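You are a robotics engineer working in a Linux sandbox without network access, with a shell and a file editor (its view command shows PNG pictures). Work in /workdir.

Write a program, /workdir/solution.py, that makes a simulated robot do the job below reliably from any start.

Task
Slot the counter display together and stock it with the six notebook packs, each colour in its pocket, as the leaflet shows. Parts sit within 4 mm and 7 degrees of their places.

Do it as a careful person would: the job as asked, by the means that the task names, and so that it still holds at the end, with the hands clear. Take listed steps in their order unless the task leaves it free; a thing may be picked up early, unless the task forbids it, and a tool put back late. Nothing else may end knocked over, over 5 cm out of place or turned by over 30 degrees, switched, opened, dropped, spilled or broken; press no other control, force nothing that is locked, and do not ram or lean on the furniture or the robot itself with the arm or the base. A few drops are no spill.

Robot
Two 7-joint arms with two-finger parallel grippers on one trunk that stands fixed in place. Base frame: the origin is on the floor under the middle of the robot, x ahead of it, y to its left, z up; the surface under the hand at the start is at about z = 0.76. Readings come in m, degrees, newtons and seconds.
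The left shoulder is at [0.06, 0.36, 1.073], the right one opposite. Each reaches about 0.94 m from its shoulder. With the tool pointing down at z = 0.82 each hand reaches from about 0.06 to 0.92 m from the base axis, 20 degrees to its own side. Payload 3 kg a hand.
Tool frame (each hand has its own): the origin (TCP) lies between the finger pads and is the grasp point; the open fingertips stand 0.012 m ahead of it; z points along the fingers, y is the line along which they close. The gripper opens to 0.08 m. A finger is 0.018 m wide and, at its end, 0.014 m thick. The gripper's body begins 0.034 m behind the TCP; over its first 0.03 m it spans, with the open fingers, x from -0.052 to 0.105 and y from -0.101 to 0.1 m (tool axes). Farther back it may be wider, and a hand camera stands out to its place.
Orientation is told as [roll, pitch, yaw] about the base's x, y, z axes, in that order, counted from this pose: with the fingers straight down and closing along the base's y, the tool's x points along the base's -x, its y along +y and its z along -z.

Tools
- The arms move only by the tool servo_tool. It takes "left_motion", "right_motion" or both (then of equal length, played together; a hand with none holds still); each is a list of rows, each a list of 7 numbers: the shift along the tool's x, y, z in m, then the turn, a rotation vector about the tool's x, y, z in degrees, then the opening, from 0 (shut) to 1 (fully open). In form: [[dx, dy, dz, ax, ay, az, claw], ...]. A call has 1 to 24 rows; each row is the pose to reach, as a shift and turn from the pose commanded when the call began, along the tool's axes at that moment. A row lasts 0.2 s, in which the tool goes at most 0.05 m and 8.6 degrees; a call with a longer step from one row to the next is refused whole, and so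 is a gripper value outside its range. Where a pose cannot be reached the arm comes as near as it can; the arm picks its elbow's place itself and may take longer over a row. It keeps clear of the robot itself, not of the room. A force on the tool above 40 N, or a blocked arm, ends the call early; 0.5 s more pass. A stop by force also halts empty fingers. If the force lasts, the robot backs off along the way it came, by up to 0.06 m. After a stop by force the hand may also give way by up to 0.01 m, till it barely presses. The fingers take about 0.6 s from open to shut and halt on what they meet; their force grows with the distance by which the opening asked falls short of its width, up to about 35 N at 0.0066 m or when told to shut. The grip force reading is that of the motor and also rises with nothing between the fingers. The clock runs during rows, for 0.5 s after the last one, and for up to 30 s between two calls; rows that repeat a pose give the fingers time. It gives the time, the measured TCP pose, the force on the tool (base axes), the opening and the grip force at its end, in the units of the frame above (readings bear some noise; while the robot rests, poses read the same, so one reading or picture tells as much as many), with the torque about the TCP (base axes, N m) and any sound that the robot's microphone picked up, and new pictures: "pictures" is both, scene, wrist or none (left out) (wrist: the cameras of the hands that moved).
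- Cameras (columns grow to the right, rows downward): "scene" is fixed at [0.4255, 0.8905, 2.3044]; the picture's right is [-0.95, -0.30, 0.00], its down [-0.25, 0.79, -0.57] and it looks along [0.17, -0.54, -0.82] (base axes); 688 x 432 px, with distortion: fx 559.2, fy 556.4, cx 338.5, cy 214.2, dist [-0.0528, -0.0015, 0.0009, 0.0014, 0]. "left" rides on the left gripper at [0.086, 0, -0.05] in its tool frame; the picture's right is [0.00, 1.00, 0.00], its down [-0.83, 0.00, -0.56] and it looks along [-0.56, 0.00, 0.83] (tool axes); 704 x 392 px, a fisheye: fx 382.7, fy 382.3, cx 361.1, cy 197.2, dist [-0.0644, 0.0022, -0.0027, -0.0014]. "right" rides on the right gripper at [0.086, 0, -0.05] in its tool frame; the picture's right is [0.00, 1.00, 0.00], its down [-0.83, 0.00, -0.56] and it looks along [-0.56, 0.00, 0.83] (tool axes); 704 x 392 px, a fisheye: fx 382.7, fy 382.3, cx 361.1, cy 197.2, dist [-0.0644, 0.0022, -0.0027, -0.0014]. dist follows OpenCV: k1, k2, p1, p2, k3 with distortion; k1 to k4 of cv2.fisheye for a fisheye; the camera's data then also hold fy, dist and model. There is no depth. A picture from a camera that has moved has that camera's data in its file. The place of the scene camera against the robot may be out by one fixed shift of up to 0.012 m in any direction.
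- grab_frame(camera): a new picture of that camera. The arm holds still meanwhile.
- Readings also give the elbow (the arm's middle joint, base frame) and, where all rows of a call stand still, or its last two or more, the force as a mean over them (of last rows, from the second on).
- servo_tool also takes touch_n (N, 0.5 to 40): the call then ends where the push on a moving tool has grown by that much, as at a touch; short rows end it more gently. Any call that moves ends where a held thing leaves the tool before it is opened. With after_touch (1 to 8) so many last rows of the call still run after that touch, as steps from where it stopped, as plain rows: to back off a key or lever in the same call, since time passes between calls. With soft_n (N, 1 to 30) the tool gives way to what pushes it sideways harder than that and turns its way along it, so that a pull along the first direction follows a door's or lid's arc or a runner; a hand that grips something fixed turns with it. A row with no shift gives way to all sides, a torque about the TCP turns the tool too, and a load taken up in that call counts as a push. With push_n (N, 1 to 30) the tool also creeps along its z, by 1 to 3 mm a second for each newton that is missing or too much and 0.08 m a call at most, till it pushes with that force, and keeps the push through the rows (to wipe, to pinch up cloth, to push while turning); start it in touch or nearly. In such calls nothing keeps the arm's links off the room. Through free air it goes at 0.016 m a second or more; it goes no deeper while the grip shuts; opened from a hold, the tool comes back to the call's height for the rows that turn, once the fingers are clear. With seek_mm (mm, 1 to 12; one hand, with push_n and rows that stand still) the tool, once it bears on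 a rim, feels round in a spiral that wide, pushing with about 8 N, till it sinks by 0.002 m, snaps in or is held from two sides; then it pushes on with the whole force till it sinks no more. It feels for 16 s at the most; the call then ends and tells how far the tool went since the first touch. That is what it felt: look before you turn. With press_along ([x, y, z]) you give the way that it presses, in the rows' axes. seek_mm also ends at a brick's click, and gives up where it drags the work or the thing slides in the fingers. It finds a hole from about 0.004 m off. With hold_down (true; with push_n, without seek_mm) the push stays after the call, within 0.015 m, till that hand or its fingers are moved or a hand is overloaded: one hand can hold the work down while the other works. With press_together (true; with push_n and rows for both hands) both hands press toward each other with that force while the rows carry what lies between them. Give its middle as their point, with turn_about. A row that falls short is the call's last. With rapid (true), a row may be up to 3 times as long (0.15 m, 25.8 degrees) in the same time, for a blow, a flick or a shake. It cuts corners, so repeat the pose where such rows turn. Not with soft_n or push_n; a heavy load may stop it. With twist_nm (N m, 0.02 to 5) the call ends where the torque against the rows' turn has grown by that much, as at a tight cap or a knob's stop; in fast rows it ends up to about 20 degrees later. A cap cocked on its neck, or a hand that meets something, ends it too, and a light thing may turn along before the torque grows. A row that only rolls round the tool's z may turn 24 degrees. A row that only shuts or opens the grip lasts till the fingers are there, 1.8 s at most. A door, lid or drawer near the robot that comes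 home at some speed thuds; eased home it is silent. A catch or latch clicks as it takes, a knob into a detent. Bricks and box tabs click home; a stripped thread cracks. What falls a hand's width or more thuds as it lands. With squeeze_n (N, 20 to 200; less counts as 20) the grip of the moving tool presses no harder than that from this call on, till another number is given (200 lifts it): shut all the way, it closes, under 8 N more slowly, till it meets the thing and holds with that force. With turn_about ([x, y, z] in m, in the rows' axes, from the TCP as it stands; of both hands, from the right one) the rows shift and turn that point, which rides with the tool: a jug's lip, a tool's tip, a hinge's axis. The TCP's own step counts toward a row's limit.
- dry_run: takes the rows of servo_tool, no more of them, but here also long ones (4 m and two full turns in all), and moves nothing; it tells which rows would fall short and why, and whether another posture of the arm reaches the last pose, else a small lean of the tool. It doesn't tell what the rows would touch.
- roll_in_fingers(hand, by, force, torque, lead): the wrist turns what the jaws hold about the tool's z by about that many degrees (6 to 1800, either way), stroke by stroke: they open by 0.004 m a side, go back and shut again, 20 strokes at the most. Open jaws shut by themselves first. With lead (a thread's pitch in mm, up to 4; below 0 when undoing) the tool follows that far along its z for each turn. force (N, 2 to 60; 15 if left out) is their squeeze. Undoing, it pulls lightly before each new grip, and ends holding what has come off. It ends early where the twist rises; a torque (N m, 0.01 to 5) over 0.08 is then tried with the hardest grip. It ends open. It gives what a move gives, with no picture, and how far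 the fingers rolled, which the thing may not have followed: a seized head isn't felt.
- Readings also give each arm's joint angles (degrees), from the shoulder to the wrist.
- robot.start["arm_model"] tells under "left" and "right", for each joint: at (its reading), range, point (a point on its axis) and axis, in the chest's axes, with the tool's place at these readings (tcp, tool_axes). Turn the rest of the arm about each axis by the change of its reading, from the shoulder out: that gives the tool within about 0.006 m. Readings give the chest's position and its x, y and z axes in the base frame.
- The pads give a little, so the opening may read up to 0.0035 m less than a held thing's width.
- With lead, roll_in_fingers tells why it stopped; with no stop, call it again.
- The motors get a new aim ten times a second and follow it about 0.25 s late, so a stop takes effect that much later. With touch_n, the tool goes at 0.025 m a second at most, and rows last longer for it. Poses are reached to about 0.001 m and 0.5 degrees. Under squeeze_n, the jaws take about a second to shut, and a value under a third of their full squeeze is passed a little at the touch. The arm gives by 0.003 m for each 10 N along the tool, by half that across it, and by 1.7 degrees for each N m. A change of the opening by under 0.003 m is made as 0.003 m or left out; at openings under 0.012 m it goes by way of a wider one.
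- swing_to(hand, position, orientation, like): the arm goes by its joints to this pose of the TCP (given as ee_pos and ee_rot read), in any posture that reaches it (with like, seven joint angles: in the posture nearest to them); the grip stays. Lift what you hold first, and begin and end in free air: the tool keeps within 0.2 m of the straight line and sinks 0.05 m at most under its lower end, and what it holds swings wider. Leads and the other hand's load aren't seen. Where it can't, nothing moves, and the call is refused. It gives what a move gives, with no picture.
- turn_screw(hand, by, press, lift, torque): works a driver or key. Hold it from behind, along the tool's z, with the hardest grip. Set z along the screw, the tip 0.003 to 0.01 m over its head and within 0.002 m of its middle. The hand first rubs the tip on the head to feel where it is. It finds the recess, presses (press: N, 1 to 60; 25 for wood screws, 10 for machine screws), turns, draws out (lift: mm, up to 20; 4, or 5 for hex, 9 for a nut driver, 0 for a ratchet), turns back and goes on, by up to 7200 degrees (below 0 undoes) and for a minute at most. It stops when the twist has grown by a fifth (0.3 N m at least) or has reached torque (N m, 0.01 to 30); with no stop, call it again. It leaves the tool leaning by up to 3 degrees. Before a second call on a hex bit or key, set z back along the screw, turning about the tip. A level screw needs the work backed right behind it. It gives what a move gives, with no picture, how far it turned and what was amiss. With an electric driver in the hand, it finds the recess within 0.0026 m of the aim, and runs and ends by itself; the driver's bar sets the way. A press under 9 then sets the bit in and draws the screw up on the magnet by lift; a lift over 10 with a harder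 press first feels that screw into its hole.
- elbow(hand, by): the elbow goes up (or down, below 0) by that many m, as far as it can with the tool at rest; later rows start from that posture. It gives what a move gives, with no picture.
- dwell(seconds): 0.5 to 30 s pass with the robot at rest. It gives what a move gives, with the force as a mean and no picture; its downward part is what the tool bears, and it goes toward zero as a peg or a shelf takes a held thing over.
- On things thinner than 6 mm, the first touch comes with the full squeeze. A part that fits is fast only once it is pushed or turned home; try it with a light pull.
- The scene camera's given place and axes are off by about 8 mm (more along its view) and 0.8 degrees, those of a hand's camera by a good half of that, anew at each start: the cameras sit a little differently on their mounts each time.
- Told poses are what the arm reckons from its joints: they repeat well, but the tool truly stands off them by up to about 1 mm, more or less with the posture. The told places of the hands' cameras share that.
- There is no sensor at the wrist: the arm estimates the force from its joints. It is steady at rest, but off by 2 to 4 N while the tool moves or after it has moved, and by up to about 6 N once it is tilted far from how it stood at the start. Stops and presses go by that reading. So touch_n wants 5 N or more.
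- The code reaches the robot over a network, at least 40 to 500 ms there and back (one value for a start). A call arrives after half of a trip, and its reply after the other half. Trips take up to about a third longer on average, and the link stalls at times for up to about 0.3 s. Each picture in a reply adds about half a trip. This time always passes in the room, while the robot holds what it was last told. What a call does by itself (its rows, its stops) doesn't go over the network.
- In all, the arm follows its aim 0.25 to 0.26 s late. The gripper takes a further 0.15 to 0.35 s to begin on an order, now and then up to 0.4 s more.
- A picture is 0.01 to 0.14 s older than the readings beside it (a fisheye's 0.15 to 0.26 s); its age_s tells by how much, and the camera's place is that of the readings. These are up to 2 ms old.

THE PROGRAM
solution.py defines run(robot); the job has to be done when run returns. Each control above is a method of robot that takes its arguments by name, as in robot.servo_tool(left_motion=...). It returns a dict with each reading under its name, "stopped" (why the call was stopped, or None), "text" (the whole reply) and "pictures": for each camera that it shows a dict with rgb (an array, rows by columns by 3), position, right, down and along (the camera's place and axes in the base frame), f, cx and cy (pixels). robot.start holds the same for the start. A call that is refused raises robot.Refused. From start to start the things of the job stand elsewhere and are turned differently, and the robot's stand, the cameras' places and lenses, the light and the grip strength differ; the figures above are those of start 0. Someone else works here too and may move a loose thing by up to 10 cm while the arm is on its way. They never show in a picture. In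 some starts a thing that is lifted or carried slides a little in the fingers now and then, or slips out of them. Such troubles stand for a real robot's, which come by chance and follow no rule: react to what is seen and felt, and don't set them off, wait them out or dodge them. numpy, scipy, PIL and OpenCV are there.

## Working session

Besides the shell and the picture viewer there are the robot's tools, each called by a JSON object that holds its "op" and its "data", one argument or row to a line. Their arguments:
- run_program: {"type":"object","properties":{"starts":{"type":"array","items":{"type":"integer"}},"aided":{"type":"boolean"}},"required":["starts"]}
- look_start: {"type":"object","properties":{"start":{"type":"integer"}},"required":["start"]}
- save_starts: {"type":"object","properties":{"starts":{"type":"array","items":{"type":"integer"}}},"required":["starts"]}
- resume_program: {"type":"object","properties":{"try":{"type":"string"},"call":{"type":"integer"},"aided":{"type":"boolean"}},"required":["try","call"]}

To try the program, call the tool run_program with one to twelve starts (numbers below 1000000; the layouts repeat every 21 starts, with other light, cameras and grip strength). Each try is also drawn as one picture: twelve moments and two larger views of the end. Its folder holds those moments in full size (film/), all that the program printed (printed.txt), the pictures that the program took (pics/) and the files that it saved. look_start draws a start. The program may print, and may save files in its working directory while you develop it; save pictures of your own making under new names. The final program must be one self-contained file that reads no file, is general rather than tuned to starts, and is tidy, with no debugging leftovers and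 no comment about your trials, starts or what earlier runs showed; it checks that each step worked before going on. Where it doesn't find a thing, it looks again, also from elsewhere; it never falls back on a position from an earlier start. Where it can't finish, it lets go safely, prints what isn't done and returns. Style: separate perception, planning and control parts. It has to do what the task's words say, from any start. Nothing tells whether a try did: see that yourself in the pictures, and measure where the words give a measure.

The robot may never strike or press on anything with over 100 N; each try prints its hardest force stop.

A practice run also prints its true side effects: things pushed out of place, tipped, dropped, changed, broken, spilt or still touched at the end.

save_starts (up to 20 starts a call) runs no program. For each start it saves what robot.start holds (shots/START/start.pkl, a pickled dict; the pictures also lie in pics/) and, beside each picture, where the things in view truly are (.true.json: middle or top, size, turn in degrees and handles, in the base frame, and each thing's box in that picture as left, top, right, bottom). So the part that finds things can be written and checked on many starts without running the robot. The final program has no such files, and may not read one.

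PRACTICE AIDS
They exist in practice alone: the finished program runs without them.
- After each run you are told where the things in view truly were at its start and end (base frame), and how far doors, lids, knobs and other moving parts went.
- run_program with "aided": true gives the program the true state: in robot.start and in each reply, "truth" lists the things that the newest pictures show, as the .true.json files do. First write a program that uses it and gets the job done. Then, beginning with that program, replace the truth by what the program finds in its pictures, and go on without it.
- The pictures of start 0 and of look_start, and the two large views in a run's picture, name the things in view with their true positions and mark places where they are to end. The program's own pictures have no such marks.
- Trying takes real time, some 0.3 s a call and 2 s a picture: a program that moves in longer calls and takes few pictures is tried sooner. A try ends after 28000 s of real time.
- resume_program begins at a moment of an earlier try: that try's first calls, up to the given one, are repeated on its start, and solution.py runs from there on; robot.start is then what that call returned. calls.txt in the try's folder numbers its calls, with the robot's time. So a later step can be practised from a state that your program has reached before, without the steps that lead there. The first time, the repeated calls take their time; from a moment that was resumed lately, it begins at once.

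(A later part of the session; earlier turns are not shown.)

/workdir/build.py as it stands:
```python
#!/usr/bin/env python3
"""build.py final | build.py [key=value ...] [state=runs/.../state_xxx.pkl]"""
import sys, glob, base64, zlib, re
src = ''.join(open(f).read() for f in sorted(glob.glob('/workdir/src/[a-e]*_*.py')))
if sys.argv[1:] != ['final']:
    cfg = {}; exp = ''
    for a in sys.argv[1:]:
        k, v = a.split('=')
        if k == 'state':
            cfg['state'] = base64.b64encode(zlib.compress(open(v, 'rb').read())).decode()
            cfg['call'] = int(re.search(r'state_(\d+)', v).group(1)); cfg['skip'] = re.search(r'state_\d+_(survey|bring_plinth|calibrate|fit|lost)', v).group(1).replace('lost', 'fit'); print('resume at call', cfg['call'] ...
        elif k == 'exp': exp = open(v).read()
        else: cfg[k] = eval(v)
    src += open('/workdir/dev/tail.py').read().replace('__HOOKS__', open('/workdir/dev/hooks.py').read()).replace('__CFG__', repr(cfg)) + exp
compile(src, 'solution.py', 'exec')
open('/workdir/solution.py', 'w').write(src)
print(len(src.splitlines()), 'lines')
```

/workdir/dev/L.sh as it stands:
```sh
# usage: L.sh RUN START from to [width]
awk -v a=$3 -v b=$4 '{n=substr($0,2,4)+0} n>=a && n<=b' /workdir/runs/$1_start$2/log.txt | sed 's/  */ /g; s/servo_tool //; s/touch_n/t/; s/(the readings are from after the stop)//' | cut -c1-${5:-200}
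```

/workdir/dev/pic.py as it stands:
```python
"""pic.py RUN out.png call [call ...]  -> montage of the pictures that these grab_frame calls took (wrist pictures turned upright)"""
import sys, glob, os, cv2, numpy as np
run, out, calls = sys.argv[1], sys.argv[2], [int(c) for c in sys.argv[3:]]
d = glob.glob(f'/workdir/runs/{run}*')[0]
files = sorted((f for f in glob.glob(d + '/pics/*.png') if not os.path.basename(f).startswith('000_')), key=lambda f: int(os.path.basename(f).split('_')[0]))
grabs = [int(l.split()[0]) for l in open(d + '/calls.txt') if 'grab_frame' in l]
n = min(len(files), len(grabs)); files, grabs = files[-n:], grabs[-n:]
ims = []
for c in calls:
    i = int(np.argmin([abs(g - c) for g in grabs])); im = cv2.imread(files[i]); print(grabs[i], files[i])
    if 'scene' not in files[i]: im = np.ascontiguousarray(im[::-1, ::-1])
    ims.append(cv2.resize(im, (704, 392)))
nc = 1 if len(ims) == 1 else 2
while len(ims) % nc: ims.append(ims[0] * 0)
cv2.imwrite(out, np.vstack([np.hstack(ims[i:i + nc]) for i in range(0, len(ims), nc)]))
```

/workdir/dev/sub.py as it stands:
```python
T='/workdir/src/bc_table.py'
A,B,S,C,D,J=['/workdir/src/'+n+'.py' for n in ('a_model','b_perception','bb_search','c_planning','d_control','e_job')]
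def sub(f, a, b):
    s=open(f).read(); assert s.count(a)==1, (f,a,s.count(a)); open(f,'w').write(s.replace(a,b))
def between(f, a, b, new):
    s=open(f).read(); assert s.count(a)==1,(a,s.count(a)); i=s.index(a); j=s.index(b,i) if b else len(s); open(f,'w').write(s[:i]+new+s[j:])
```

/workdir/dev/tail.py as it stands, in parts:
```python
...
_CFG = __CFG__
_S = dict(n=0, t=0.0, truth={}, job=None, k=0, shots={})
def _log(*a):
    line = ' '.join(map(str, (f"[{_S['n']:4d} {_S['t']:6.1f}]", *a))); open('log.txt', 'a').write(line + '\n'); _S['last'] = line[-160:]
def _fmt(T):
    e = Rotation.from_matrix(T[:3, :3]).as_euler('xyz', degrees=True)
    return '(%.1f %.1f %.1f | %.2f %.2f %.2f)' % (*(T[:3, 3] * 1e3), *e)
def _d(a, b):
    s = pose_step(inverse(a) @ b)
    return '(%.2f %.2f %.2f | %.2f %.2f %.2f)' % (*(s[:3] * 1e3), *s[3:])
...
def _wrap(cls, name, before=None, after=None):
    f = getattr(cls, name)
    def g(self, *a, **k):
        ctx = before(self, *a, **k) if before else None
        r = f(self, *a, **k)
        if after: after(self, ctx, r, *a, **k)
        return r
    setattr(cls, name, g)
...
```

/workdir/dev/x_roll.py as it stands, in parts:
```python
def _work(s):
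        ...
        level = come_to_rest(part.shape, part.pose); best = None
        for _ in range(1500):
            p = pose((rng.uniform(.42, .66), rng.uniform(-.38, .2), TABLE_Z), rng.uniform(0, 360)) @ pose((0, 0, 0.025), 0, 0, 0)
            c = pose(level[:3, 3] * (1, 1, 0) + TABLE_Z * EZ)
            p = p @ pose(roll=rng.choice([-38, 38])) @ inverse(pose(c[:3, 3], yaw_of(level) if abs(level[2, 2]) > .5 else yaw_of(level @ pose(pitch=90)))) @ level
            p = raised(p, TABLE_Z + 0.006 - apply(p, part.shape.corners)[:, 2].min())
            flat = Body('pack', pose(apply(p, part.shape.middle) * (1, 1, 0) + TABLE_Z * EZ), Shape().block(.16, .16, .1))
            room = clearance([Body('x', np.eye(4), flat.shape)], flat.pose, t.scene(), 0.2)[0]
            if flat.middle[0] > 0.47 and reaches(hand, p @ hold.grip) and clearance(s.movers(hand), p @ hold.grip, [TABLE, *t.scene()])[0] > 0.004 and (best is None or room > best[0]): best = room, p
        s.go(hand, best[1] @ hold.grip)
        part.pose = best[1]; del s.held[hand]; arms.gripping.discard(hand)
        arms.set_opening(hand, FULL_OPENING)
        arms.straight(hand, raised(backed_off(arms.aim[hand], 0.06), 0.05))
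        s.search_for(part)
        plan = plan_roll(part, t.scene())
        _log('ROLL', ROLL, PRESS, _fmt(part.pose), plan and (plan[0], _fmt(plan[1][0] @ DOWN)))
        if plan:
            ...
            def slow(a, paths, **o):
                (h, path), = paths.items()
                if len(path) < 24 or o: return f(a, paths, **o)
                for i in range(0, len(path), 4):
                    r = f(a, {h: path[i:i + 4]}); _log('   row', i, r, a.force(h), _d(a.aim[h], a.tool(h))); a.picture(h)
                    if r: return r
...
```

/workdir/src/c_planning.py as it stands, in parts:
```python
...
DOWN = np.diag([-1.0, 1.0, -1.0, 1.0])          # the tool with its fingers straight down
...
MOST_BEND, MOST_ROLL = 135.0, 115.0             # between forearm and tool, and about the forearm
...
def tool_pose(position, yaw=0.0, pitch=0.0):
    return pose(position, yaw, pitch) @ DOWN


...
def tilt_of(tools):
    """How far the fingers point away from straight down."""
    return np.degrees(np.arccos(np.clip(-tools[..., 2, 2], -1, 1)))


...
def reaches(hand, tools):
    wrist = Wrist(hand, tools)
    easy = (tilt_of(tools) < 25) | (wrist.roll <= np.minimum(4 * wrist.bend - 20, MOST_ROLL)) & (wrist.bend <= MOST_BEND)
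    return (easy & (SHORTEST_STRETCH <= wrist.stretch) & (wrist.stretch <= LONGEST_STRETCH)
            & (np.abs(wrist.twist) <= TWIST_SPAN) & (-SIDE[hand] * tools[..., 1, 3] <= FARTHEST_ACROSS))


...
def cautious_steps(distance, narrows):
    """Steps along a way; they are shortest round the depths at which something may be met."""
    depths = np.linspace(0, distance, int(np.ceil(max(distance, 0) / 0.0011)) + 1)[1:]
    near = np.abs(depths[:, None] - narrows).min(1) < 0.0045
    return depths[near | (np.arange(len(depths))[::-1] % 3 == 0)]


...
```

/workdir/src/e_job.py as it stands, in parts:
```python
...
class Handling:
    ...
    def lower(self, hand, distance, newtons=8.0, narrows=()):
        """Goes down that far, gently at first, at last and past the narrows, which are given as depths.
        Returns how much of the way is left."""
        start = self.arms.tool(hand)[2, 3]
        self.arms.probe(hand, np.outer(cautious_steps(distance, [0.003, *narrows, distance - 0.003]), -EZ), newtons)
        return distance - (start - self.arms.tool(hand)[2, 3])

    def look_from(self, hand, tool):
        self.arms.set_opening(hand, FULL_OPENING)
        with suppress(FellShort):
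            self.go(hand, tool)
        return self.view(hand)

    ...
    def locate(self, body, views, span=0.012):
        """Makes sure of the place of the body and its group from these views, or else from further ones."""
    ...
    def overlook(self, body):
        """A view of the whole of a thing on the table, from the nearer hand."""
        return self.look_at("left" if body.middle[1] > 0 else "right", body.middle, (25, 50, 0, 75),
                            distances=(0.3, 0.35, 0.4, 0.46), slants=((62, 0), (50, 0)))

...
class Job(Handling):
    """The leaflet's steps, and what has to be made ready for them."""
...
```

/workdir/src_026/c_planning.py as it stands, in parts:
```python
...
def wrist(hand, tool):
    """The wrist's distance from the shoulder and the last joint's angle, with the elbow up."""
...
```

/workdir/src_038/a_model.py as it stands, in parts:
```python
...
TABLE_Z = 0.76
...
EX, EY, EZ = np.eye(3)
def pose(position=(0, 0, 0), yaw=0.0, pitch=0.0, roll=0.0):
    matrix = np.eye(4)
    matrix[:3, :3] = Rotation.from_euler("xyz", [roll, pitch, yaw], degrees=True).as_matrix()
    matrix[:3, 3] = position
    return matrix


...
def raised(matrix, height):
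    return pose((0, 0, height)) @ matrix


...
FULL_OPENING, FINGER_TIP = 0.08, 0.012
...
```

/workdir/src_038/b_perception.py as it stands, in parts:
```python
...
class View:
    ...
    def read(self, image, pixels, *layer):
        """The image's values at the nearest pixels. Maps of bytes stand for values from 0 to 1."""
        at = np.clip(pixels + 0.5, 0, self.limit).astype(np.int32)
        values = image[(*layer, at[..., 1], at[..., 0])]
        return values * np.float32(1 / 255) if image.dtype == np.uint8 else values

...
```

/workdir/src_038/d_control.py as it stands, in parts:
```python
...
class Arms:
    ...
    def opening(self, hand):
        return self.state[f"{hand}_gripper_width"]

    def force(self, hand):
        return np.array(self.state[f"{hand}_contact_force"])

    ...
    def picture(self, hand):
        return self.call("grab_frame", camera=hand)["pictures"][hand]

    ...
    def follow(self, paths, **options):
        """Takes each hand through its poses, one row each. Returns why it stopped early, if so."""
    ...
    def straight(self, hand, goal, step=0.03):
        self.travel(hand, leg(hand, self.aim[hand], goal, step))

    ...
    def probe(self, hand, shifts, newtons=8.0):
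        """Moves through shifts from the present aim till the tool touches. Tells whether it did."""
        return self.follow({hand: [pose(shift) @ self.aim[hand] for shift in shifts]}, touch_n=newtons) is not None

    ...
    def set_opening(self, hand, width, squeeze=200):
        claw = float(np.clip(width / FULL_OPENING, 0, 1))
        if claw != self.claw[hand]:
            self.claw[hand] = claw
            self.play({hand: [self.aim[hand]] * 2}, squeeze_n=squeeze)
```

```bash
cd /workdir && python - <<'E'
exec(open('dev/sub.py').read())
sub(C,"easy = (tilt_of(tools) < 25) | (wrist.roll <= np.minimum(4 * wrist.bend - 20, MOST_ROLL))","easy = (tilt_of(tools) < 8) | (wrist.roll <= np.minimum(4 * wrist.bend - 45, MOST_ROLL))")
E
sed -i 's/if flat.middle\[0\] > 0.47/if flat.middle[0] > 0.5/; s/if len(path) < 24 or o: return/if len(path) < 24 or o or not _S.get("rolling"): return/' dev/x_roll.py
cat >> dev/x_roll.py <<'E'
_wrap(Handling, 'lower', None, lambda s, c, r, *a: _S.update(rolling=True))
_wrap(Handling, 'overlook', lambda s, *a: _S.update(rolling=False))
E
python build.py exp=dev/x_roll.py slow=1 "trials=[(20,.008),(20,.008)]"
```

```text
3165 lines
```

{"op": "run_program", "data": {
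  "starts": [13]
}}

```text
start 13: the program ran to its end; ended at 185 s after 84 calls; force stops 0; side effects: none; picture: runs/042_start13/film.png
truly, at the start (base frame, m): display plinth middle [0.747, 0.031, 0.773], turned -91.0 degrees; stepped side panel middle [0.753, 0.398, 0.842], turned -87.0 degrees; stepped side panel middle [0.793, 0.4, 0.842], turned -87.0 degrees; stepped side panel middle [0.832, 0.402, 0.842], turned -87.0 degrees; price board middle [0.593, 0.38, 0.788], turned -87.0 degrees; low cross board middle [0.673, 0.385, 0.803], turned -87.0 degrees; high cross board middle [0.713, 0.387, 0.818], turned -87.0 degrees; tall cross board middle [0.873, 0.395, 0.833], turned -87.0 degrees; low riser middle [0.566, 0.045, 0.775], turned 84.0 degrees; low riser middle [0.511, 0.157, 0.775], turned 20.0 degrees; tall riser middle [0.54, -0.163, 0.79], turned -40.0 degrees; tall riser middle [0.474, 0.071, 0.79], turned 14.0 degrees; blue notebook pack middle [0.724, -0.351, 0.839], turned -81.0 degrees; orange notebook pack middle [0.764, -0.214, 0.839], turned -81.0 degrees; red notebook pack middle [0.645, -0.232, 0.839], turned -81.0 degrees; green notebook pack middle [0.783, -0.342, 0.839], turned -81.0 degrees
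truly, at the end (base frame, m): display plinth middle [0.747, 0.031, 0.773], turned -91.0 degrees; stepped side panel middle [0.753, 0.398, 0.842], turned -87.0 degrees; stepped side panel middle [0.793, 0.4, 0.842], turned -87.0 degrees; stepped side panel middle [0.832, 0.402, 0.842], turned -87.0 degrees; price board middle [0.593, 0.38, 0.788], turned -87.0 degrees; low cross board middle [0.673, 0.385, 0.803], turned -87.0 degrees; high cross board middle [0.713, 0.387, 0.818], turned -87.0 degrees; tall cross board middle [0.873, 0.395, 0.833], turned -87.0 degrees; low riser middle [0.566, 0.045, 0.775], turned 84.0 degrees; low riser middle [0.511, 0.157, 0.775], turned 20.0 degrees; tall riser middle [0.54, -0.163, 0.79], turned -40.0 degrees; tall riser middle [0.474, 0.071, 0.79], turned 14.0 degrees; blue notebook pack middle [0.724, -0.351, 0.839], turned -81.0 degrees; orange notebook pack middle [0.764, -0.214, 0.839], turned -81.0 degrees; red notebook pack middle [0.491, -0.399, 0.775], turned -45.0 degrees; green notebook pack middle [0.783, -0.342, 0.839], turned -81.0 degrees
solution.py:3017: UserWarning: Gimbal lock detected. Setting third angle to zero since it is not possible to uniquely determine all angles.
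  ctx = before(self, *a, **k) if before else None
Giving up: the pack cannot be gripped where it is. Not in place: panel, panel, panel, price board, low board, high board, tall board, low riser, low riser, tall riser, tall riser, blue pack, orange pack, red pack, green pack, pink pack, purple pack, post, post, header.
[  79  168.6]   Trouble: the pack cannot be gripped where it is
```

```bash
cd /workdir && bash dev/L.sh 042 13 20 200 230
```

```text
[ 24 65.6] close_on red pack right (0.0 0.0 141.5 | 0.00 0.00 0.00) tool (645.4 -229.7 907.5 | -0.03 -0.00 -81.34) True w 0.0296
[ 24 65.6] lift red pack right
[ 28 78.7] SLIP/LOST red pack (540.4 -345.0 775.2 | 38.00 0.00 -44.93)
[ 42 104.0] confirm pack rack True (-0.69 -0.75 -0.00 | 0.00 -0.00 0.02) sup 0.79
[ 42 104.0] confirm tall riser True (1.82 -5.47 0.00 | -0.00 -0.00 0.12) sup 0.93
[ 42 104.0] confirm pack True (2.43 1.23 0.91 | 0.00 -0.11 1.13) sup 0.77
[ 42 104.0] FOUND red pack 4 (543.2 -346.8 775.0 | 90.00 0.00 -45.18) rel (383.1 -194.5 15.0 | 90.00 -0.00 45.76) sup 0.77
[ 42 104.0] ROLL 20 0.008 (543.2 -346.8 775.0 | 90.00 0.00 -45.18) ('right', '(450.7 -516.3 800.9 | -0.00 -20.00 134.82)')
[ 48 125.6] . {'t': 6} STOP row 11 (right hand): touch r [ 0.4512 -0.5166 0.8006] F[2.2, 0.8, 1.0] w0.0796
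[ 48 125.6] lower 16.0 left 7.3
[ 49 127.2] row 0 None [-1.4 0.2 22.4] (-0.83 -0.94 -6.88 | 0.87 0.10 -0.35)
[ 51 129.1] row 4 None [2.3 1.2 0.4] (-0.68 -0.39 0.42 | -0.09 -0.10 0.02)
[ 53 131.0] row 8 None [1.6 0.8 0.1] (-0.40 0.01 0.41 | -0.29 -0.10 0.02)
[ 55 132.8] row 12 None [ 3.1 1. -1.9] (-0.56 -0.15 0.41 | -0.29 -0.10 0.02)
[ 57 134.7] row 16 None [ 2.8 1. -0.9] (-0.33 0.46 -0.01 | -0.29 -0.10 0.02)
[ 59 136.6] row 20 None [3.1 1.9 0.1] (-0.20 0.17 0.06 | -0.29 -0.10 0.02)
[ 61 138.1] row 24 None [ 1.5 1.1 -0.2] (0.01 0.38 0.48 | -0.29 -0.10 0.02)
[ 65 145.0] confirm pack False (0.00 0.00 0.00 | 0.00 0.00 0.00) sup 0.14
[ 65 145.0] SLIP/LOST red pack (589.0 -392.9 810.0 | 135.18 90.00 0.00)
[ 79 168.6] confirm pack True (1.89 1.49 1.78 | -0.40 -0.23 1.14) sup 0.78
[ 79 168.6] FOUND red pack 4 (542.0 -346.4 775.0 | 90.00 0.00 -45.47) rel (382.7 -195.7 15.0 | 90.00 -0.00 45.47) sup 0.78
[ 79 168.6] ROLLED (542.0 -346.4 775.0 | 90.00 0.00 -45.47) up [-0. 1. -0.]
[ 79 168.6] Trouble: the pack cannot be gripped where it is
[ 84 184.8] end; cpu 42
```

```bash
cd /workdir && python dev/pic.py 042_start13 v/a.png 46 50 52 54
```

```text
46 /workdir/runs/042_start13/pics/059_right.png
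50 /workdir/runs/042_start13/pics/063_right.png
52 /workdir/runs/042_start13/pics/066_right.png
54 /workdir/runs/042_start13/pics/068_right.png
```

View /workdir/v/a.png

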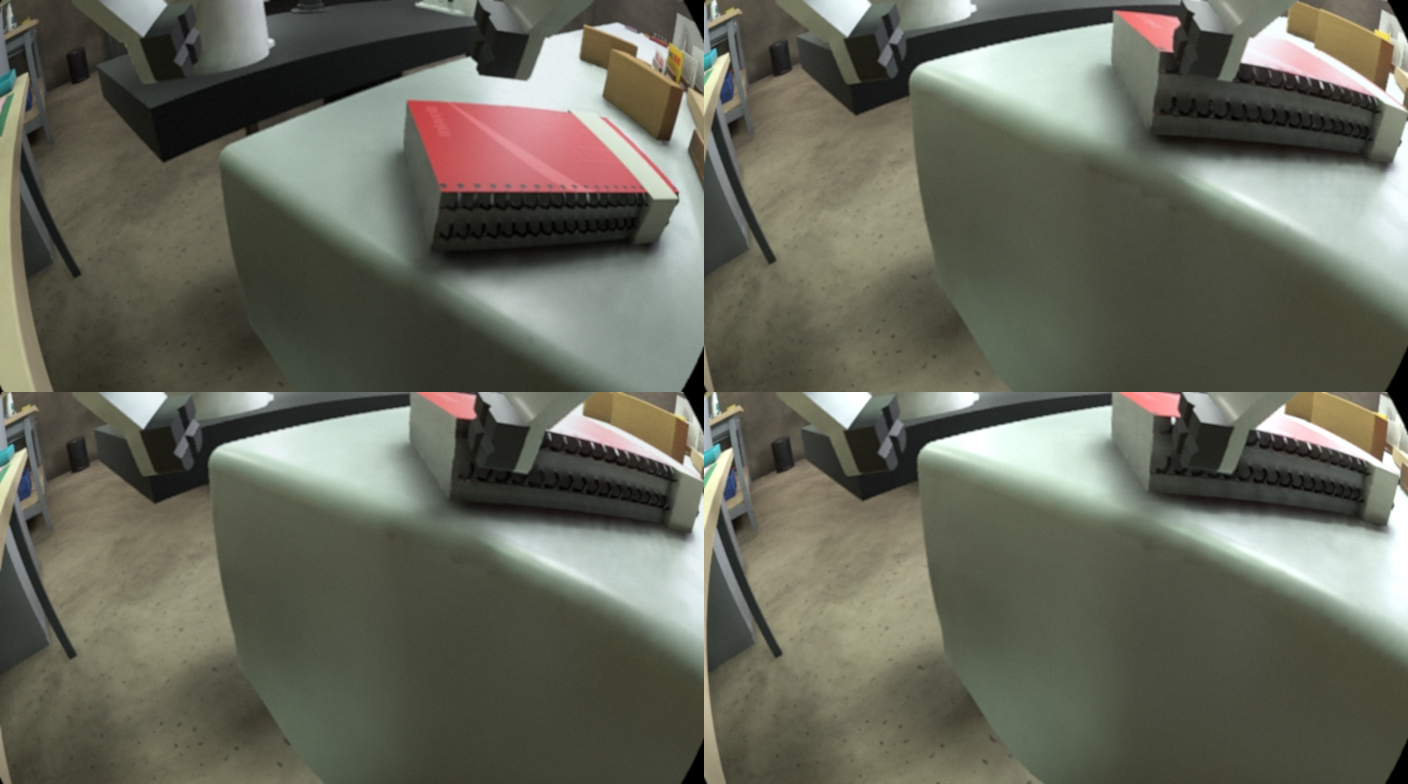

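```bash
cd /workdir && ls runs/042_start13/*.pkl && cat > dev/x_roll2.py <<'E'

def _work(s):
    t, arms = s.table, s.arms
    part = t.lost.pop(); t.loose.append([part]); part.pose = pose((0.5432, -0.3468, 0.775), -45.18, 0, 90) @ pose(-part.shape.middle) if _CFG.get('mid') else pose((0.5432, -0.3468, 0.775), -45.18, 0, 90)
    hand = 'right'
    _log('weight?')
    for lean, d, press, side, end in _CFG['trials']:
        width, thickness, length = part.shape.size
        up = part.pose[:3, 1] * np.sign(part.pose[2, 1]); out = side * part.pose[:3, 0]
        edge = pose(part.middle + (out * width - up * thickness) / 2)
        edge[:3, :3] = np.transpose([out, np.cross(up, out), up])
        e = end * np.sign(edge[:3, 1] @ part.pose[:3, 2])
        best = None
        for yaw in (0, 180):
            over = pose((0, e * (length / 2 + FULL_OPENING / 2 - 0.002 - 0.02), 0))
            finger = pose(pitch=lean) @ tool_pose((0.009, 0, FINGER_TIP), yaw)
            def tool(angle, press, over=over, finger=finger):
                corner = pose(pitch=angle)[:3, 2] * (thickness - press)
                return edge @ over @ pose(corner - d * pose(pitch=max(angle, lean))[:3, 0]) @ finger
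            if reaches(hand, tool(0, 0)) and (best is None or yaw == 180): best = tool
        tool = best
        _log('TRIAL', lean, d, press, side, end, _fmt(tool(0, 0) @ DOWN))
        s.look_from(hand, raised(tool(0, 0), 0.05))
        arms.straight(hand, raised(tool(0, 0), 0.008))
        f0 = arms.force(hand)
        s.lower(hand, 0.016, 6)
        dz = (arms.tool(hand) - tool(0, 0))[2, 3]
        for angle in (0, 3, 6, 9, 12, 16, 20, 25, 30, 37, 44, 52, 60, 68, 76, 84):
            p = raised(tool(angle, press * np.interp(angle, (10, 45, 75), (1, 0.5, 0.2))), dz)
            r = arms.follow({hand: [p] * 2})
            f = (arms.force(hand) - f0) @ edge[:3, :3]
            _log('   ang', angle, r, 'F', f.round(1), 'lag', ((arms.tool(hand) - p)[:3, 3] @ edge[:3, :3] * 1e3).round(1))
            if angle in (6, 16, 37, 60): arms.picture(hand)
            if angle > 10 and np.abs(f).max() < 2.5 and angle < 45: break
        arms.straight(hand, raised(arms.aim[hand], 0.06), 0.015)
        s.locate(part, [s.overlook(part)], 0.02)
        _log('RESULT', _fmt(part.pose))
        if abs(part.pose[2, 1]) < 0.9: return
Job.work = _work
E
python build.py state=runs/042_start13/state_0042_lost.pkl exp=dev/x_roll2.py "trials=[(3,.005,.008,1,-1),(3,.008,.008,1,1),(3,.008,.008,-1,1)]"
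```

```text
runs/042_start13/state_0000_survey.pkl
runs/042_start13/state_0042_lost.pkl
runs/042_start13/state_0079_lost.pkl
resume at call 42
3163 lines
```

{"op": "resume_program", "data": {
  "try": "042_start13",
  "call": 42
}}

```text
start 13: the program ran to its end; ended at 118 s after 7 calls; force stops 0; side effects: none; picture: runs/043_start13/film.png
truly, at the start (base frame, m): display plinth middle [0.747, 0.031, 0.773], turned -91.0 degrees; stepped side panel middle [0.753, 0.398, 0.842], turned -87.0 degrees; stepped side panel middle [0.793, 0.4, 0.842], turned -87.0 degrees; stepped side panel middle [0.832, 0.402, 0.842], turned -87.0 degrees; price board middle [0.593, 0.38, 0.788], turned -87.0 degrees; low cross board middle [0.673, 0.385, 0.803], turned -87.0 degrees; high cross board middle [0.713, 0.387, 0.818], turned -87.0 degrees; tall cross board middle [0.873, 0.395, 0.833], turned -87.0 degrees; low riser middle [0.566, 0.045, 0.775], turned 84.0 degrees; low riser middle [0.511, 0.157, 0.775], turned 20.0 degrees; tall riser middle [0.54, -0.163, 0.79], turned -40.0 degrees; tall riser middle [0.474, 0.071, 0.79], turned 14.0 degrees; blue notebook pack middle [0.724, -0.351, 0.839], turned -81.0 degrees; orange notebook pack middle [0.764, -0.214, 0.839], turned -81.0 degrees; red notebook pack middle [0.645, -0.232, 0.839], turned -81.0 degrees; green notebook pack middle [0.783, -0.342, 0.839], turned -81.0 degrees
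truly, at the end (base frame, m): display plinth middle [0.747, 0.031, 0.773], turned -91.0 degrees; stepped side panel middle [0.753, 0.398, 0.842], turned -87.0 degrees; stepped side panel middle [0.793, 0.4, 0.842], turned -87.0 degrees; stepped side panel middle [0.832, 0.402, 0.842], turned -87.0 degrees; price board middle [0.593, 0.38, 0.788], turned -87.0 degrees; low cross board middle [0.673, 0.385, 0.803], turned -87.0 degrees; high cross board middle [0.713, 0.387, 0.818], turned -87.0 degrees; tall cross board middle [0.873, 0.395, 0.833], turned -87.0 degrees; low riser middle [0.566, 0.045, 0.775], turned 84.0 degrees; low riser middle [0.511, 0.157, 0.775], turned 20.0 degrees; tall riser middle [0.54, -0.163, 0.79], turned -40.0 degrees; tall riser middle [0.474, 0.071, 0.79], turned 14.0 degrees; blue notebook pack middle [0.724, -0.351, 0.839], turned -81.0 degrees; orange notebook pack middle [0.764, -0.214, 0.839], turned -81.0 degrees; red notebook pack middle [0.491, -0.399, 0.775], turned -45.0 degrees; green notebook pack middle [0.783, -0.342, 0.839], turned -81.0 degrees
Giving up: there is no free way for the right hand. Not in place: panel, panel, panel, price board, low board, high board, tall board, low riser, low riser, tall riser, tall riser, blue pack, orange pack, red pack, green pack, pink pack, purple pack, post, post, header.
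[  42  104.2]   Trouble: there is no free way for the right hand
```

```bash
cd /workdir && bash dev/L.sh 043 13 20 300 150
```

```text
[ 42 104.2] weight?
[ 42 104.2] TRIAL 3 0.005 0.008 1 -1 (594.5 -372.9 801.8 | 0.00 -3.00 134.82)
[ 42 104.2] Trouble: there is no free way for the right hand
[ 49 117.4] end; cpu 0
```

```bash
cd /workdir && python build.py state=runs/042_start13/state_0042_lost.pkl exp=dev/x_roll2.py "trials=[(3,.005,.008,-1,1),(3,.009,.008,1,1),(3,.009,.008,-1,1)]"
```

```text
resume at call 42
3163 lines
```

{"op": "resume_program", "data": {
  "try": "042_start13",
  "call": 42
}}

```text
start 13: the program ran to its end; ended at 193 s after 59 calls; force stops 5, the hardest at 48 N; side effects: none; picture: runs/044_start13/film.png
truly, at the start (base frame, m): display plinth middle [0.747, 0.031, 0.773], turned -91.0 degrees; stepped side panel middle [0.753, 0.398, 0.842], turned -87.0 degrees; stepped side panel middle [0.793, 0.4, 0.842], turned -87.0 degrees; stepped side panel middle [0.832, 0.402, 0.842], turned -87.0 degrees; price board middle [0.593, 0.38, 0.788], turned -87.0 degrees; low cross board middle [0.673, 0.385, 0.803], turned -87.0 degrees; high cross board middle [0.713, 0.387, 0.818], turned -87.0 degrees; tall cross board middle [0.873, 0.395, 0.833], turned -87.0 degrees; low riser middle [0.566, 0.045, 0.775], turned 84.0 degrees; low riser middle [0.511, 0.157, 0.775], turned 20.0 degrees; tall riser middle [0.54, -0.163, 0.79], turned -40.0 degrees; tall riser middle [0.474, 0.071, 0.79], turned 14.0 degrees; blue notebook pack middle [0.724, -0.351, 0.839], turned -81.0 degrees; orange notebook pack middle [0.764, -0.214, 0.839], turned -81.0 degrees; red notebook pack middle [0.645, -0.232, 0.839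], turned -81.0 degrees; green notebook pack middle [0.783, -0.342, 0.839], turned -81.0 degrees
truly, at the end (base frame, m): display plinth middle [0.747, 0.031, 0.773], turned -91.0 degrees; stepped side panel middle [0.753, 0.398, 0.842], turned -87.0 degrees; stepped side panel middle [0.793, 0.4, 0.842], turned -87.0 degrees; stepped side panel middle [0.832, 0.402, 0.842], turned -87.0 degrees; price board middle [0.593, 0.38, 0.788], turned -87.0 degrees; low cross board middle [0.673, 0.385, 0.803], turned -87.0 degrees; high cross board middle [0.713, 0.387, 0.818], turned -87.0 degrees; tall cross board middle [0.873, 0.395, 0.833], turned -87.0 degrees; low riser middle [0.566, 0.045, 0.775], turned 84.0 degrees; low riser middle [0.511, 0.157, 0.775], turned 20.0 degrees; tall riser middle [0.54, -0.163, 0.79], turned -40.0 degrees; tall riser middle [0.474, 0.071, 0.79], turned 14.0 degrees; blue notebook pack middle [0.724, -0.351, 0.839], turned -81.0 degrees; orange notebook pack middle [0.764, -0.214, 0.839], turned -81.0 degrees; red notebook pack middle [0.492, -0.4, 0.775], turned -45.0 degrees; green notebook pack middle [0.783, -0.342, 0.839], turned -81.0 degrees
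The display is built and stocked.
[  95  183.0] RESULT (542.4 -346.6 775.0 | 90.00 -0.00 -44.84)
```

```bash
cd /workdir && bash dev/L.sh 044 13 20 300 150
```

```text
[ 42 104.2] weight?
[ 42 104.2] TRIAL 3 0.005 0.008 -1 1 (387.7 -424.4 801.8 | -0.00 -3.00 -45.18)
[ 47 117.5] . {'t': 6} STOP row 10 (right hand): touch r [ 0.3883 -0.4245 0.8017] F[2.2, 0.3, 0.1] w0.0796
[ 47 117.5] lower 16.0 left 7.7
[ 48 118.6] . {} STOP row 2 (right hand): the force on the tool passed its limit a r [ 0.3887 -0.4238 0.8008] F[1.5, 0.0, 3.5] w0.0796
[ 48 118.6] ang 0 stopped in row 2 (right hand): the force on the tool passed its limit at 40 N ; the commanded pose is now the measured one F [1.6 0.
[ 49 119.8] . {} STOP row 2 (right hand): the force on the tool passed its limit a r [ 0.3896 -0.4241 0.8007] F[1.7, -1.3, 1.0] w0.0796
[ 49 119.8] ang 3 stopped in row 2 (right hand): the force on the tool passed its limit at 48 N ; the commanded pose is now the measured one F [ 0.6 1
[ 50 121.0] . {} STOP row 2 (right hand): the force on the tool passed its limit a r [ 0.3888 -0.4232 0.801 ] F[3.2, -1.1, 0.0] w0.0798
[ 50 121.0] ang 6 stopped in row 2 (right hand): the force on the tool passed its limit at 45 N ; the commanded pose is now the measured one F [-0.4 -
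[ 52 122.5] ang 9 None F [ 2.5 4.9 29.2] lag [-1.8 -0.6 6.4]
[ 53 123.6] ang 12 None F [-2.6 1.1 13.4] lag [-1.6 -0.2 6. ]
[ 54 124.8] ang 16 None F [-1.5 2. 19. ] lag [-1.9 -0.2 5.5]
[ 56 126.2] ang 20 None F [ 0.6 0.1 -2.8] lag [-0.3 0. -0.2]
[ 57 127.4] ang 25 None F [ 0.5 0.6 -2.4] lag [-0.4 0.2 0.1]
[ 60 132.7] confirm pack True (-1.62 -0.00 -0.19 | -0.00 -0.04 0.00) sup 0.82
[ 60 132.7] RESULT (542.2 -345.5 775.0 | 90.00 -0.00 -45.22)
[ 60 132.7] TRIAL 3 0.009 0.008 1 1 (460.7 -497.7 802.0 | 0.00 -3.00 134.78)
[ 64 142.2] . {'t': 6} STOP row 12 (right hand): touch r [ 0.4611 -0.4974 0.802 ] F[2.5, -1.5, 0.0] w0.0796
[ 64 142.2] lower 16.0 left 8.8
[ 65 143.4] ang 0 None F [-5.6 -2. 24.4] lag [0.8 0.8 7.5]
[ 66 144.5] ang 3 None F [-4.1 -1.6 18.1] lag [0.4 0.8 7.2]
[ 67 145.7] ang 6 None F [-5.7 0.3 16.5] lag [-0. 1. 7.]
[ 69 147.2] ang 9 None F [-5.2 0.4 15.9] lag [0.5 1.2 6.4]
[ 70 148.4] ang 12 None F [-5.7 0.8 13.7] lag [0.1 1.1 6.2]
[ 71 149.6] ang 16 None F [-5.4 -0.6 13.6] lag [0. 1.3 5.4]
[ 73 151.1] ang 20 None F [-5. 0.2 12.1] lag [-0.6 1.3 4.9]
[ 74 152.2] ang 25 None F [-5. 0.3 12.7] lag [-0.8 1.6 4.2]
[ 75 153.3] ang 30 None F [ 2.2 -0.2 -0.2] lag [-0.1 -0.5 -0.7]
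[ 78 159.6] RESULT (542.3 -346.0 775.0 | 90.00 -0.00 -44.59)
[ 78 159.6] TRIAL 3 0.009 0.008 -1 1 (390.4 -428.0 802.0 | -0.00 -3.00 -44.59)
[ 82 167.9] . {'t': 6} STOP row 10 (right hand): the force on the tool passed its limit r [ 0.3907 -0.4279 0.802 ] F[1.0, -1.8, 1.5] w0.0796
[ 82 167.9] lower 16.0 left 7.8
[ 83 169.0] ang 0 None F [ 6.7 4.3 27.3] lag [ 0.5 -0.3 6.3]
[ 84 170.2] . {} STOP row 2 (right hand): the force on the tool passed its limit a r [ 0.3901 -0.4263 0.7997] F[0.1, -0.9, 1.7] w0.0796
[ 84 170.2] ang 3 stopped in row 2 (right hand): the force on the tool passed its limit at 43 N ; the commanded pose is now the measured one F [2.6 2.
[ 85 171.3] ang 6 None F [ 5.6 3.3 24.2] lag [ 0.1 -0.2 6.7]
[ 87 172.8] ang 9 None F [ 6.5 3.8 22.8] lag [0.6 0.3 5.8]
[ 88 174.0] ang 12 None F [ 5.8 3.7 20.5] lag [0.5 0.2 5.5]
[ 89 175.2] ang 16 None F [ 6. 4.1 26.5] lag [-0.3 0.1 4.9]
[ 91 176.7] ang 20 None F [-0.1 2.8 16. ] lag [-1.4 0. 4.4]
[ 92 177.8] ang 25 None F [-0.6 1.8 1.5] lag [-0.2 0.8 -0.1]
[ 95 183.0] RESULT (542.4 -346.6 775.0 | 90.00 -0.00 -44.84)
[ 101 192.8] end; cpu 1
```

```bash
cd /workdir && ls runs/044_start13/pics | tail -15 && python dev/pic.py 044_start13 v/a.png 63 68 72 81 86 90
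```

```text
080_right.png
087_right.json
087_right.png
091_right.json
091_right.png
099_right.json
099_right.png
101_right.json
101_right.png
108_right.json
108_right.png
112_right.json
112_right.png
118_right.json
118_right.png
62 /workdir/runs/044_start13/pics/080_right.png
68 /workdir/runs/044_start13/pics/087_right.png
72 /workdir/runs/044_start13/pics/091_right.png
80 /workdir/runs/044_start13/pics/101_right.png
86 /workdir/runs/044_start13/pics/108_right.png
90 /workdir/runs/044_start13/pics/112_right.png
```

View /workdir/v/a.png

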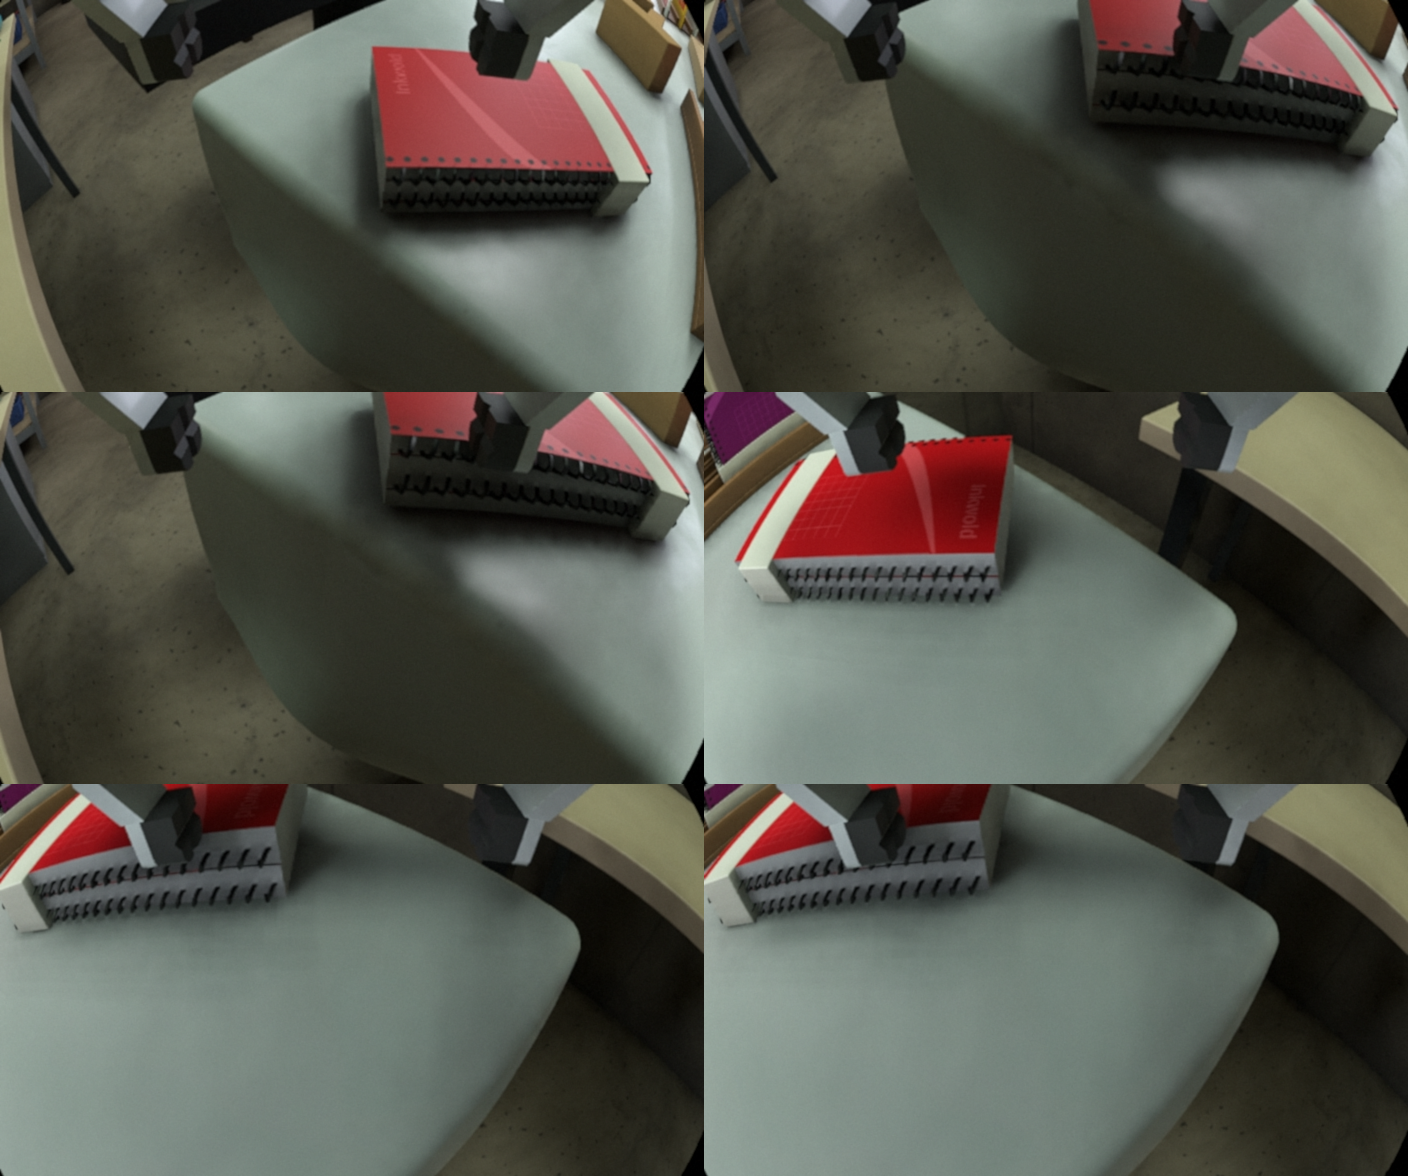

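```bash
cd /workdir && cat > dev/x_roll3.py <<'E'

def _work(s):
    t, arms = s.table, s.arms
    part = t.lost.pop(); t.loose.append([part]); part.pose = pose((0.5432, -0.3468, 0.775), -45.18, 0, 90)
    hand = 'right'
    def frame(side=1):
        up = part.pose[:3, 1] * np.sign(part.pose[2, 1]); out = side * part.pose[:3, 0]
        f = pose(part.middle * (1, 1, 0) + TABLE_Z * EZ); f[:3, :3] = np.transpose([out, np.cross(up, out), up]); return f
    def see(tag):
        b = part.pose
        arms.straight(hand, raised(arms.aim[hand], 0.06), 0.015)
        s.locate(part, [s.overlook(part)], 0.03)
        _log('RESULT', tag, _d(b, part.pose), _fmt(part.pose))
    def fy(f, pos, yaws=(0, 180)):
        return next(p for p in (f @ tool_pose(pos, y) for y in yaws) if reaches(hand, p))
    for test in _CFG['tests']:
        f = frame()
        if test in ('shut', 'open'):
            tool = fy(f, (0, 0 if test == 'shut' else -0.05, 0.03 + FINGER_TIP), (180, 0))
            s.look_from(hand, raised(tool, 0.05))
            if test == 'shut': arms.set_opening(hand, 0)
            arms.straight(hand, raised(tool, 0.008)); s.lower(hand, 0.016, 6)
            p = raised(arms.tool(hand), -0.004)
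            for k in range(3):
                arms.follow({hand: [pose(-f[:3, 0] * 0.007 * (k + j / 4)) @ p for j in range(1, 5)]}); _log('  F', arms.force(hand) @ f[:3, :3])
            see(test)
        if test == 'corner':
            sgn = np.sign(f[:3, 1] @ part.pose[:3, 2])
            tool = fy(f, (-0.05 + 0.02, sgn * (0.0735 - 0.02), 0.004 + FINGER_TIP), (-45 * sgn, 180 - 45 * sgn))
            s.look_from(hand, raised(tool, 0.06))
            arms.probe(hand, np.outer(cautious_steps(0.06, [0.033]), -EZ))
            arms.set_opening(hand, 0, 24); _log('  width', arms.opening(hand)); arms.picture(hand)
            arms.follow({hand: [raised(arms.aim[hand], 0.005 * k) for k in range(1, 7)]}); _log('  width', arms.opening(hand)); arms.picture(hand)
            arms.follow({hand: [raised(arms.aim[hand], -0.005 * k) for k in range(1, 6)]})
            arms.set_opening(hand, 0.08)
            see(test)
Job.work = _work
E
python build.py state=runs/042_start13/state_0042_lost.pkl exp=dev/x_roll3.py "tests=['shut','open','corner']"
```

```text
resume at call 42
3161 lines
```

{"op": "resume_program", "data": {
  "try": "042_start13",
  "call": 42
}}

```text
start 13: the program ran to its end; ended at 189 s after 43 calls; force stops 0; side effects: none; picture: runs/045_start13/film.png
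truly, at the start (base frame, m): display plinth middle [0.747, 0.031, 0.773], turned -91.0 degrees; stepped side panel middle [0.753, 0.398, 0.842], turned -87.0 degrees; stepped side panel middle [0.793, 0.4, 0.842], turned -87.0 degrees; stepped side panel middle [0.832, 0.402, 0.842], turned -87.0 degrees; price board middle [0.593, 0.38, 0.788], turned -87.0 degrees; low cross board middle [0.673, 0.385, 0.803], turned -87.0 degrees; high cross board middle [0.713, 0.387, 0.818], turned -87.0 degrees; tall cross board middle [0.873, 0.395, 0.833], turned -87.0 degrees; low riser middle [0.566, 0.045, 0.775], turned 84.0 degrees; low riser middle [0.511, 0.157, 0.775], turned 20.0 degrees; tall riser middle [0.54, -0.163, 0.79], turned -40.0 degrees; tall riser middle [0.474, 0.071, 0.79], turned 14.0 degrees; blue notebook pack middle [0.724, -0.351, 0.839], turned -81.0 degrees; orange notebook pack middle [0.764, -0.214, 0.839], turned -81.0 degrees; red notebook pack middle [0.645, -0.232, 0.839], turned -81.0 degrees; green notebook pack middle [0.783, -0.342, 0.839], turned -81.0 degrees
truly, at the end (base frame, m): display plinth middle [0.747, 0.031, 0.773], turned -91.0 degrees; stepped side panel middle [0.753, 0.398, 0.842], turned -87.0 degrees; stepped side panel middle [0.793, 0.4, 0.842], turned -87.0 degrees; stepped side panel middle [0.832, 0.402, 0.842], turned -87.0 degrees; price board middle [0.593, 0.38, 0.788], turned -87.0 degrees; low cross board middle [0.673, 0.385, 0.803], turned -87.0 degrees; high cross board middle [0.713, 0.387, 0.818], turned -87.0 degrees; tall cross board middle [0.873, 0.395, 0.833], turned -87.0 degrees; low riser middle [0.566, 0.045, 0.775], turned 84.0 degrees; low riser middle [0.511, 0.157, 0.775],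 turned 20.0 degrees; tall riser middle [0.54, -0.163, 0.79], turned -40.0 degrees; tall riser middle [0.474, 0.071, 0.79], turned 14.0 degrees; blue notebook pack middle [0.724, -0.351, 0.839], turned -81.0 degrees; orange notebook pack middle [0.764, -0.214, 0.839], turned -81.0 degrees; red notebook pack middle [0.516, -0.383, 0.775], turned -42.0 degrees; green notebook pack middle [0.783, -0.342, 0.839], turned -81.0 degrees
The display is built and stocked.
[  79  179.1] RESULT corner (18.93 -0.00 -29.33 | 0.00 3.25 -0.00) (566.2 -328.2 775.0 | 90.00 0.00 -41.76)
```

```bash
cd /workdir && bash dev/L.sh 045 13 20 300 170
```

```text
[ 49 122.3] . {'t': 6} STOP row 11 (right hand): touch r [ 0.4912 -0.3981 0.8022] F[2.2, 0.2, 1.5] w0.0
[ 49 122.3] lower 16.0 left 7.5
[ 50 123.9] F [6.571 1.647 8.9 ]
[ 51 125.4] F [8.1279 1.2276 9.2 ]
[ 52 126.9] F [7.138 1.2245 9.5 ]
[ 56 135.0] confirm pack True (-14.11 -0.00 0.25 | -0.00 0.20 0.00) sup 0.76
[ 56 135.0] RESULT shut (-14.11 -0.00 0.25 | -0.00 0.20 0.00) (533.1 -337.0 775.0 | 90.00 -0.00 -44.98)
[ 60 144.5] . {'t': 6} STOP row 11 (right hand): touch r [ 0.4458 -0.4243 0.8018] F[3.4, 0.0, -0.6] w0.08
[ 60 144.5] lower 16.0 left 7.3
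[ 61 146.1] F [5.1623 1.4833 6.4 ]
[ 62 147.6] F [5.9403 1.8367 5.2 ]
[ 63 149.1] F [5.3041 2.6147 6.4 ]
[ 66 155.2] confirm pack True (-1.68 0.00 -0.33 | -0.00 -0.03 0.00) sup 0.80
[ 66 155.2] RESULT open (-1.68 0.00 -0.33 | -0.00 -0.03 0.00) (532.1 -335.5 775.0 | 90.00 -0.00 -45.01)
[ 69 163.6] . {'t': 8.0} r [ 0.4213 -0.4041 0.7826] F[3.3, -0.3, 1.1] w0.08
[ 70 164.8] . {'t': 8.0} r [ 0.4209 -0.4042 0.776 ] F[3.8, 1.0, -0.2] w0.08
[ 71 169.1] width 0.0
[ 73 171.4] width 0.0
[ 79 179.1] confirm pack True (18.93 -0.00 -29.33 | 0.00 3.25 -0.00) sup 0.75
[ 79 179.1] RESULT corner (18.93 -0.00 -29.33 | 0.00 3.25 -0.00) (566.2 -328.2 775.0 | 90.00 0.00 -41.76)
[ 85 188.8] end; cpu 1
```

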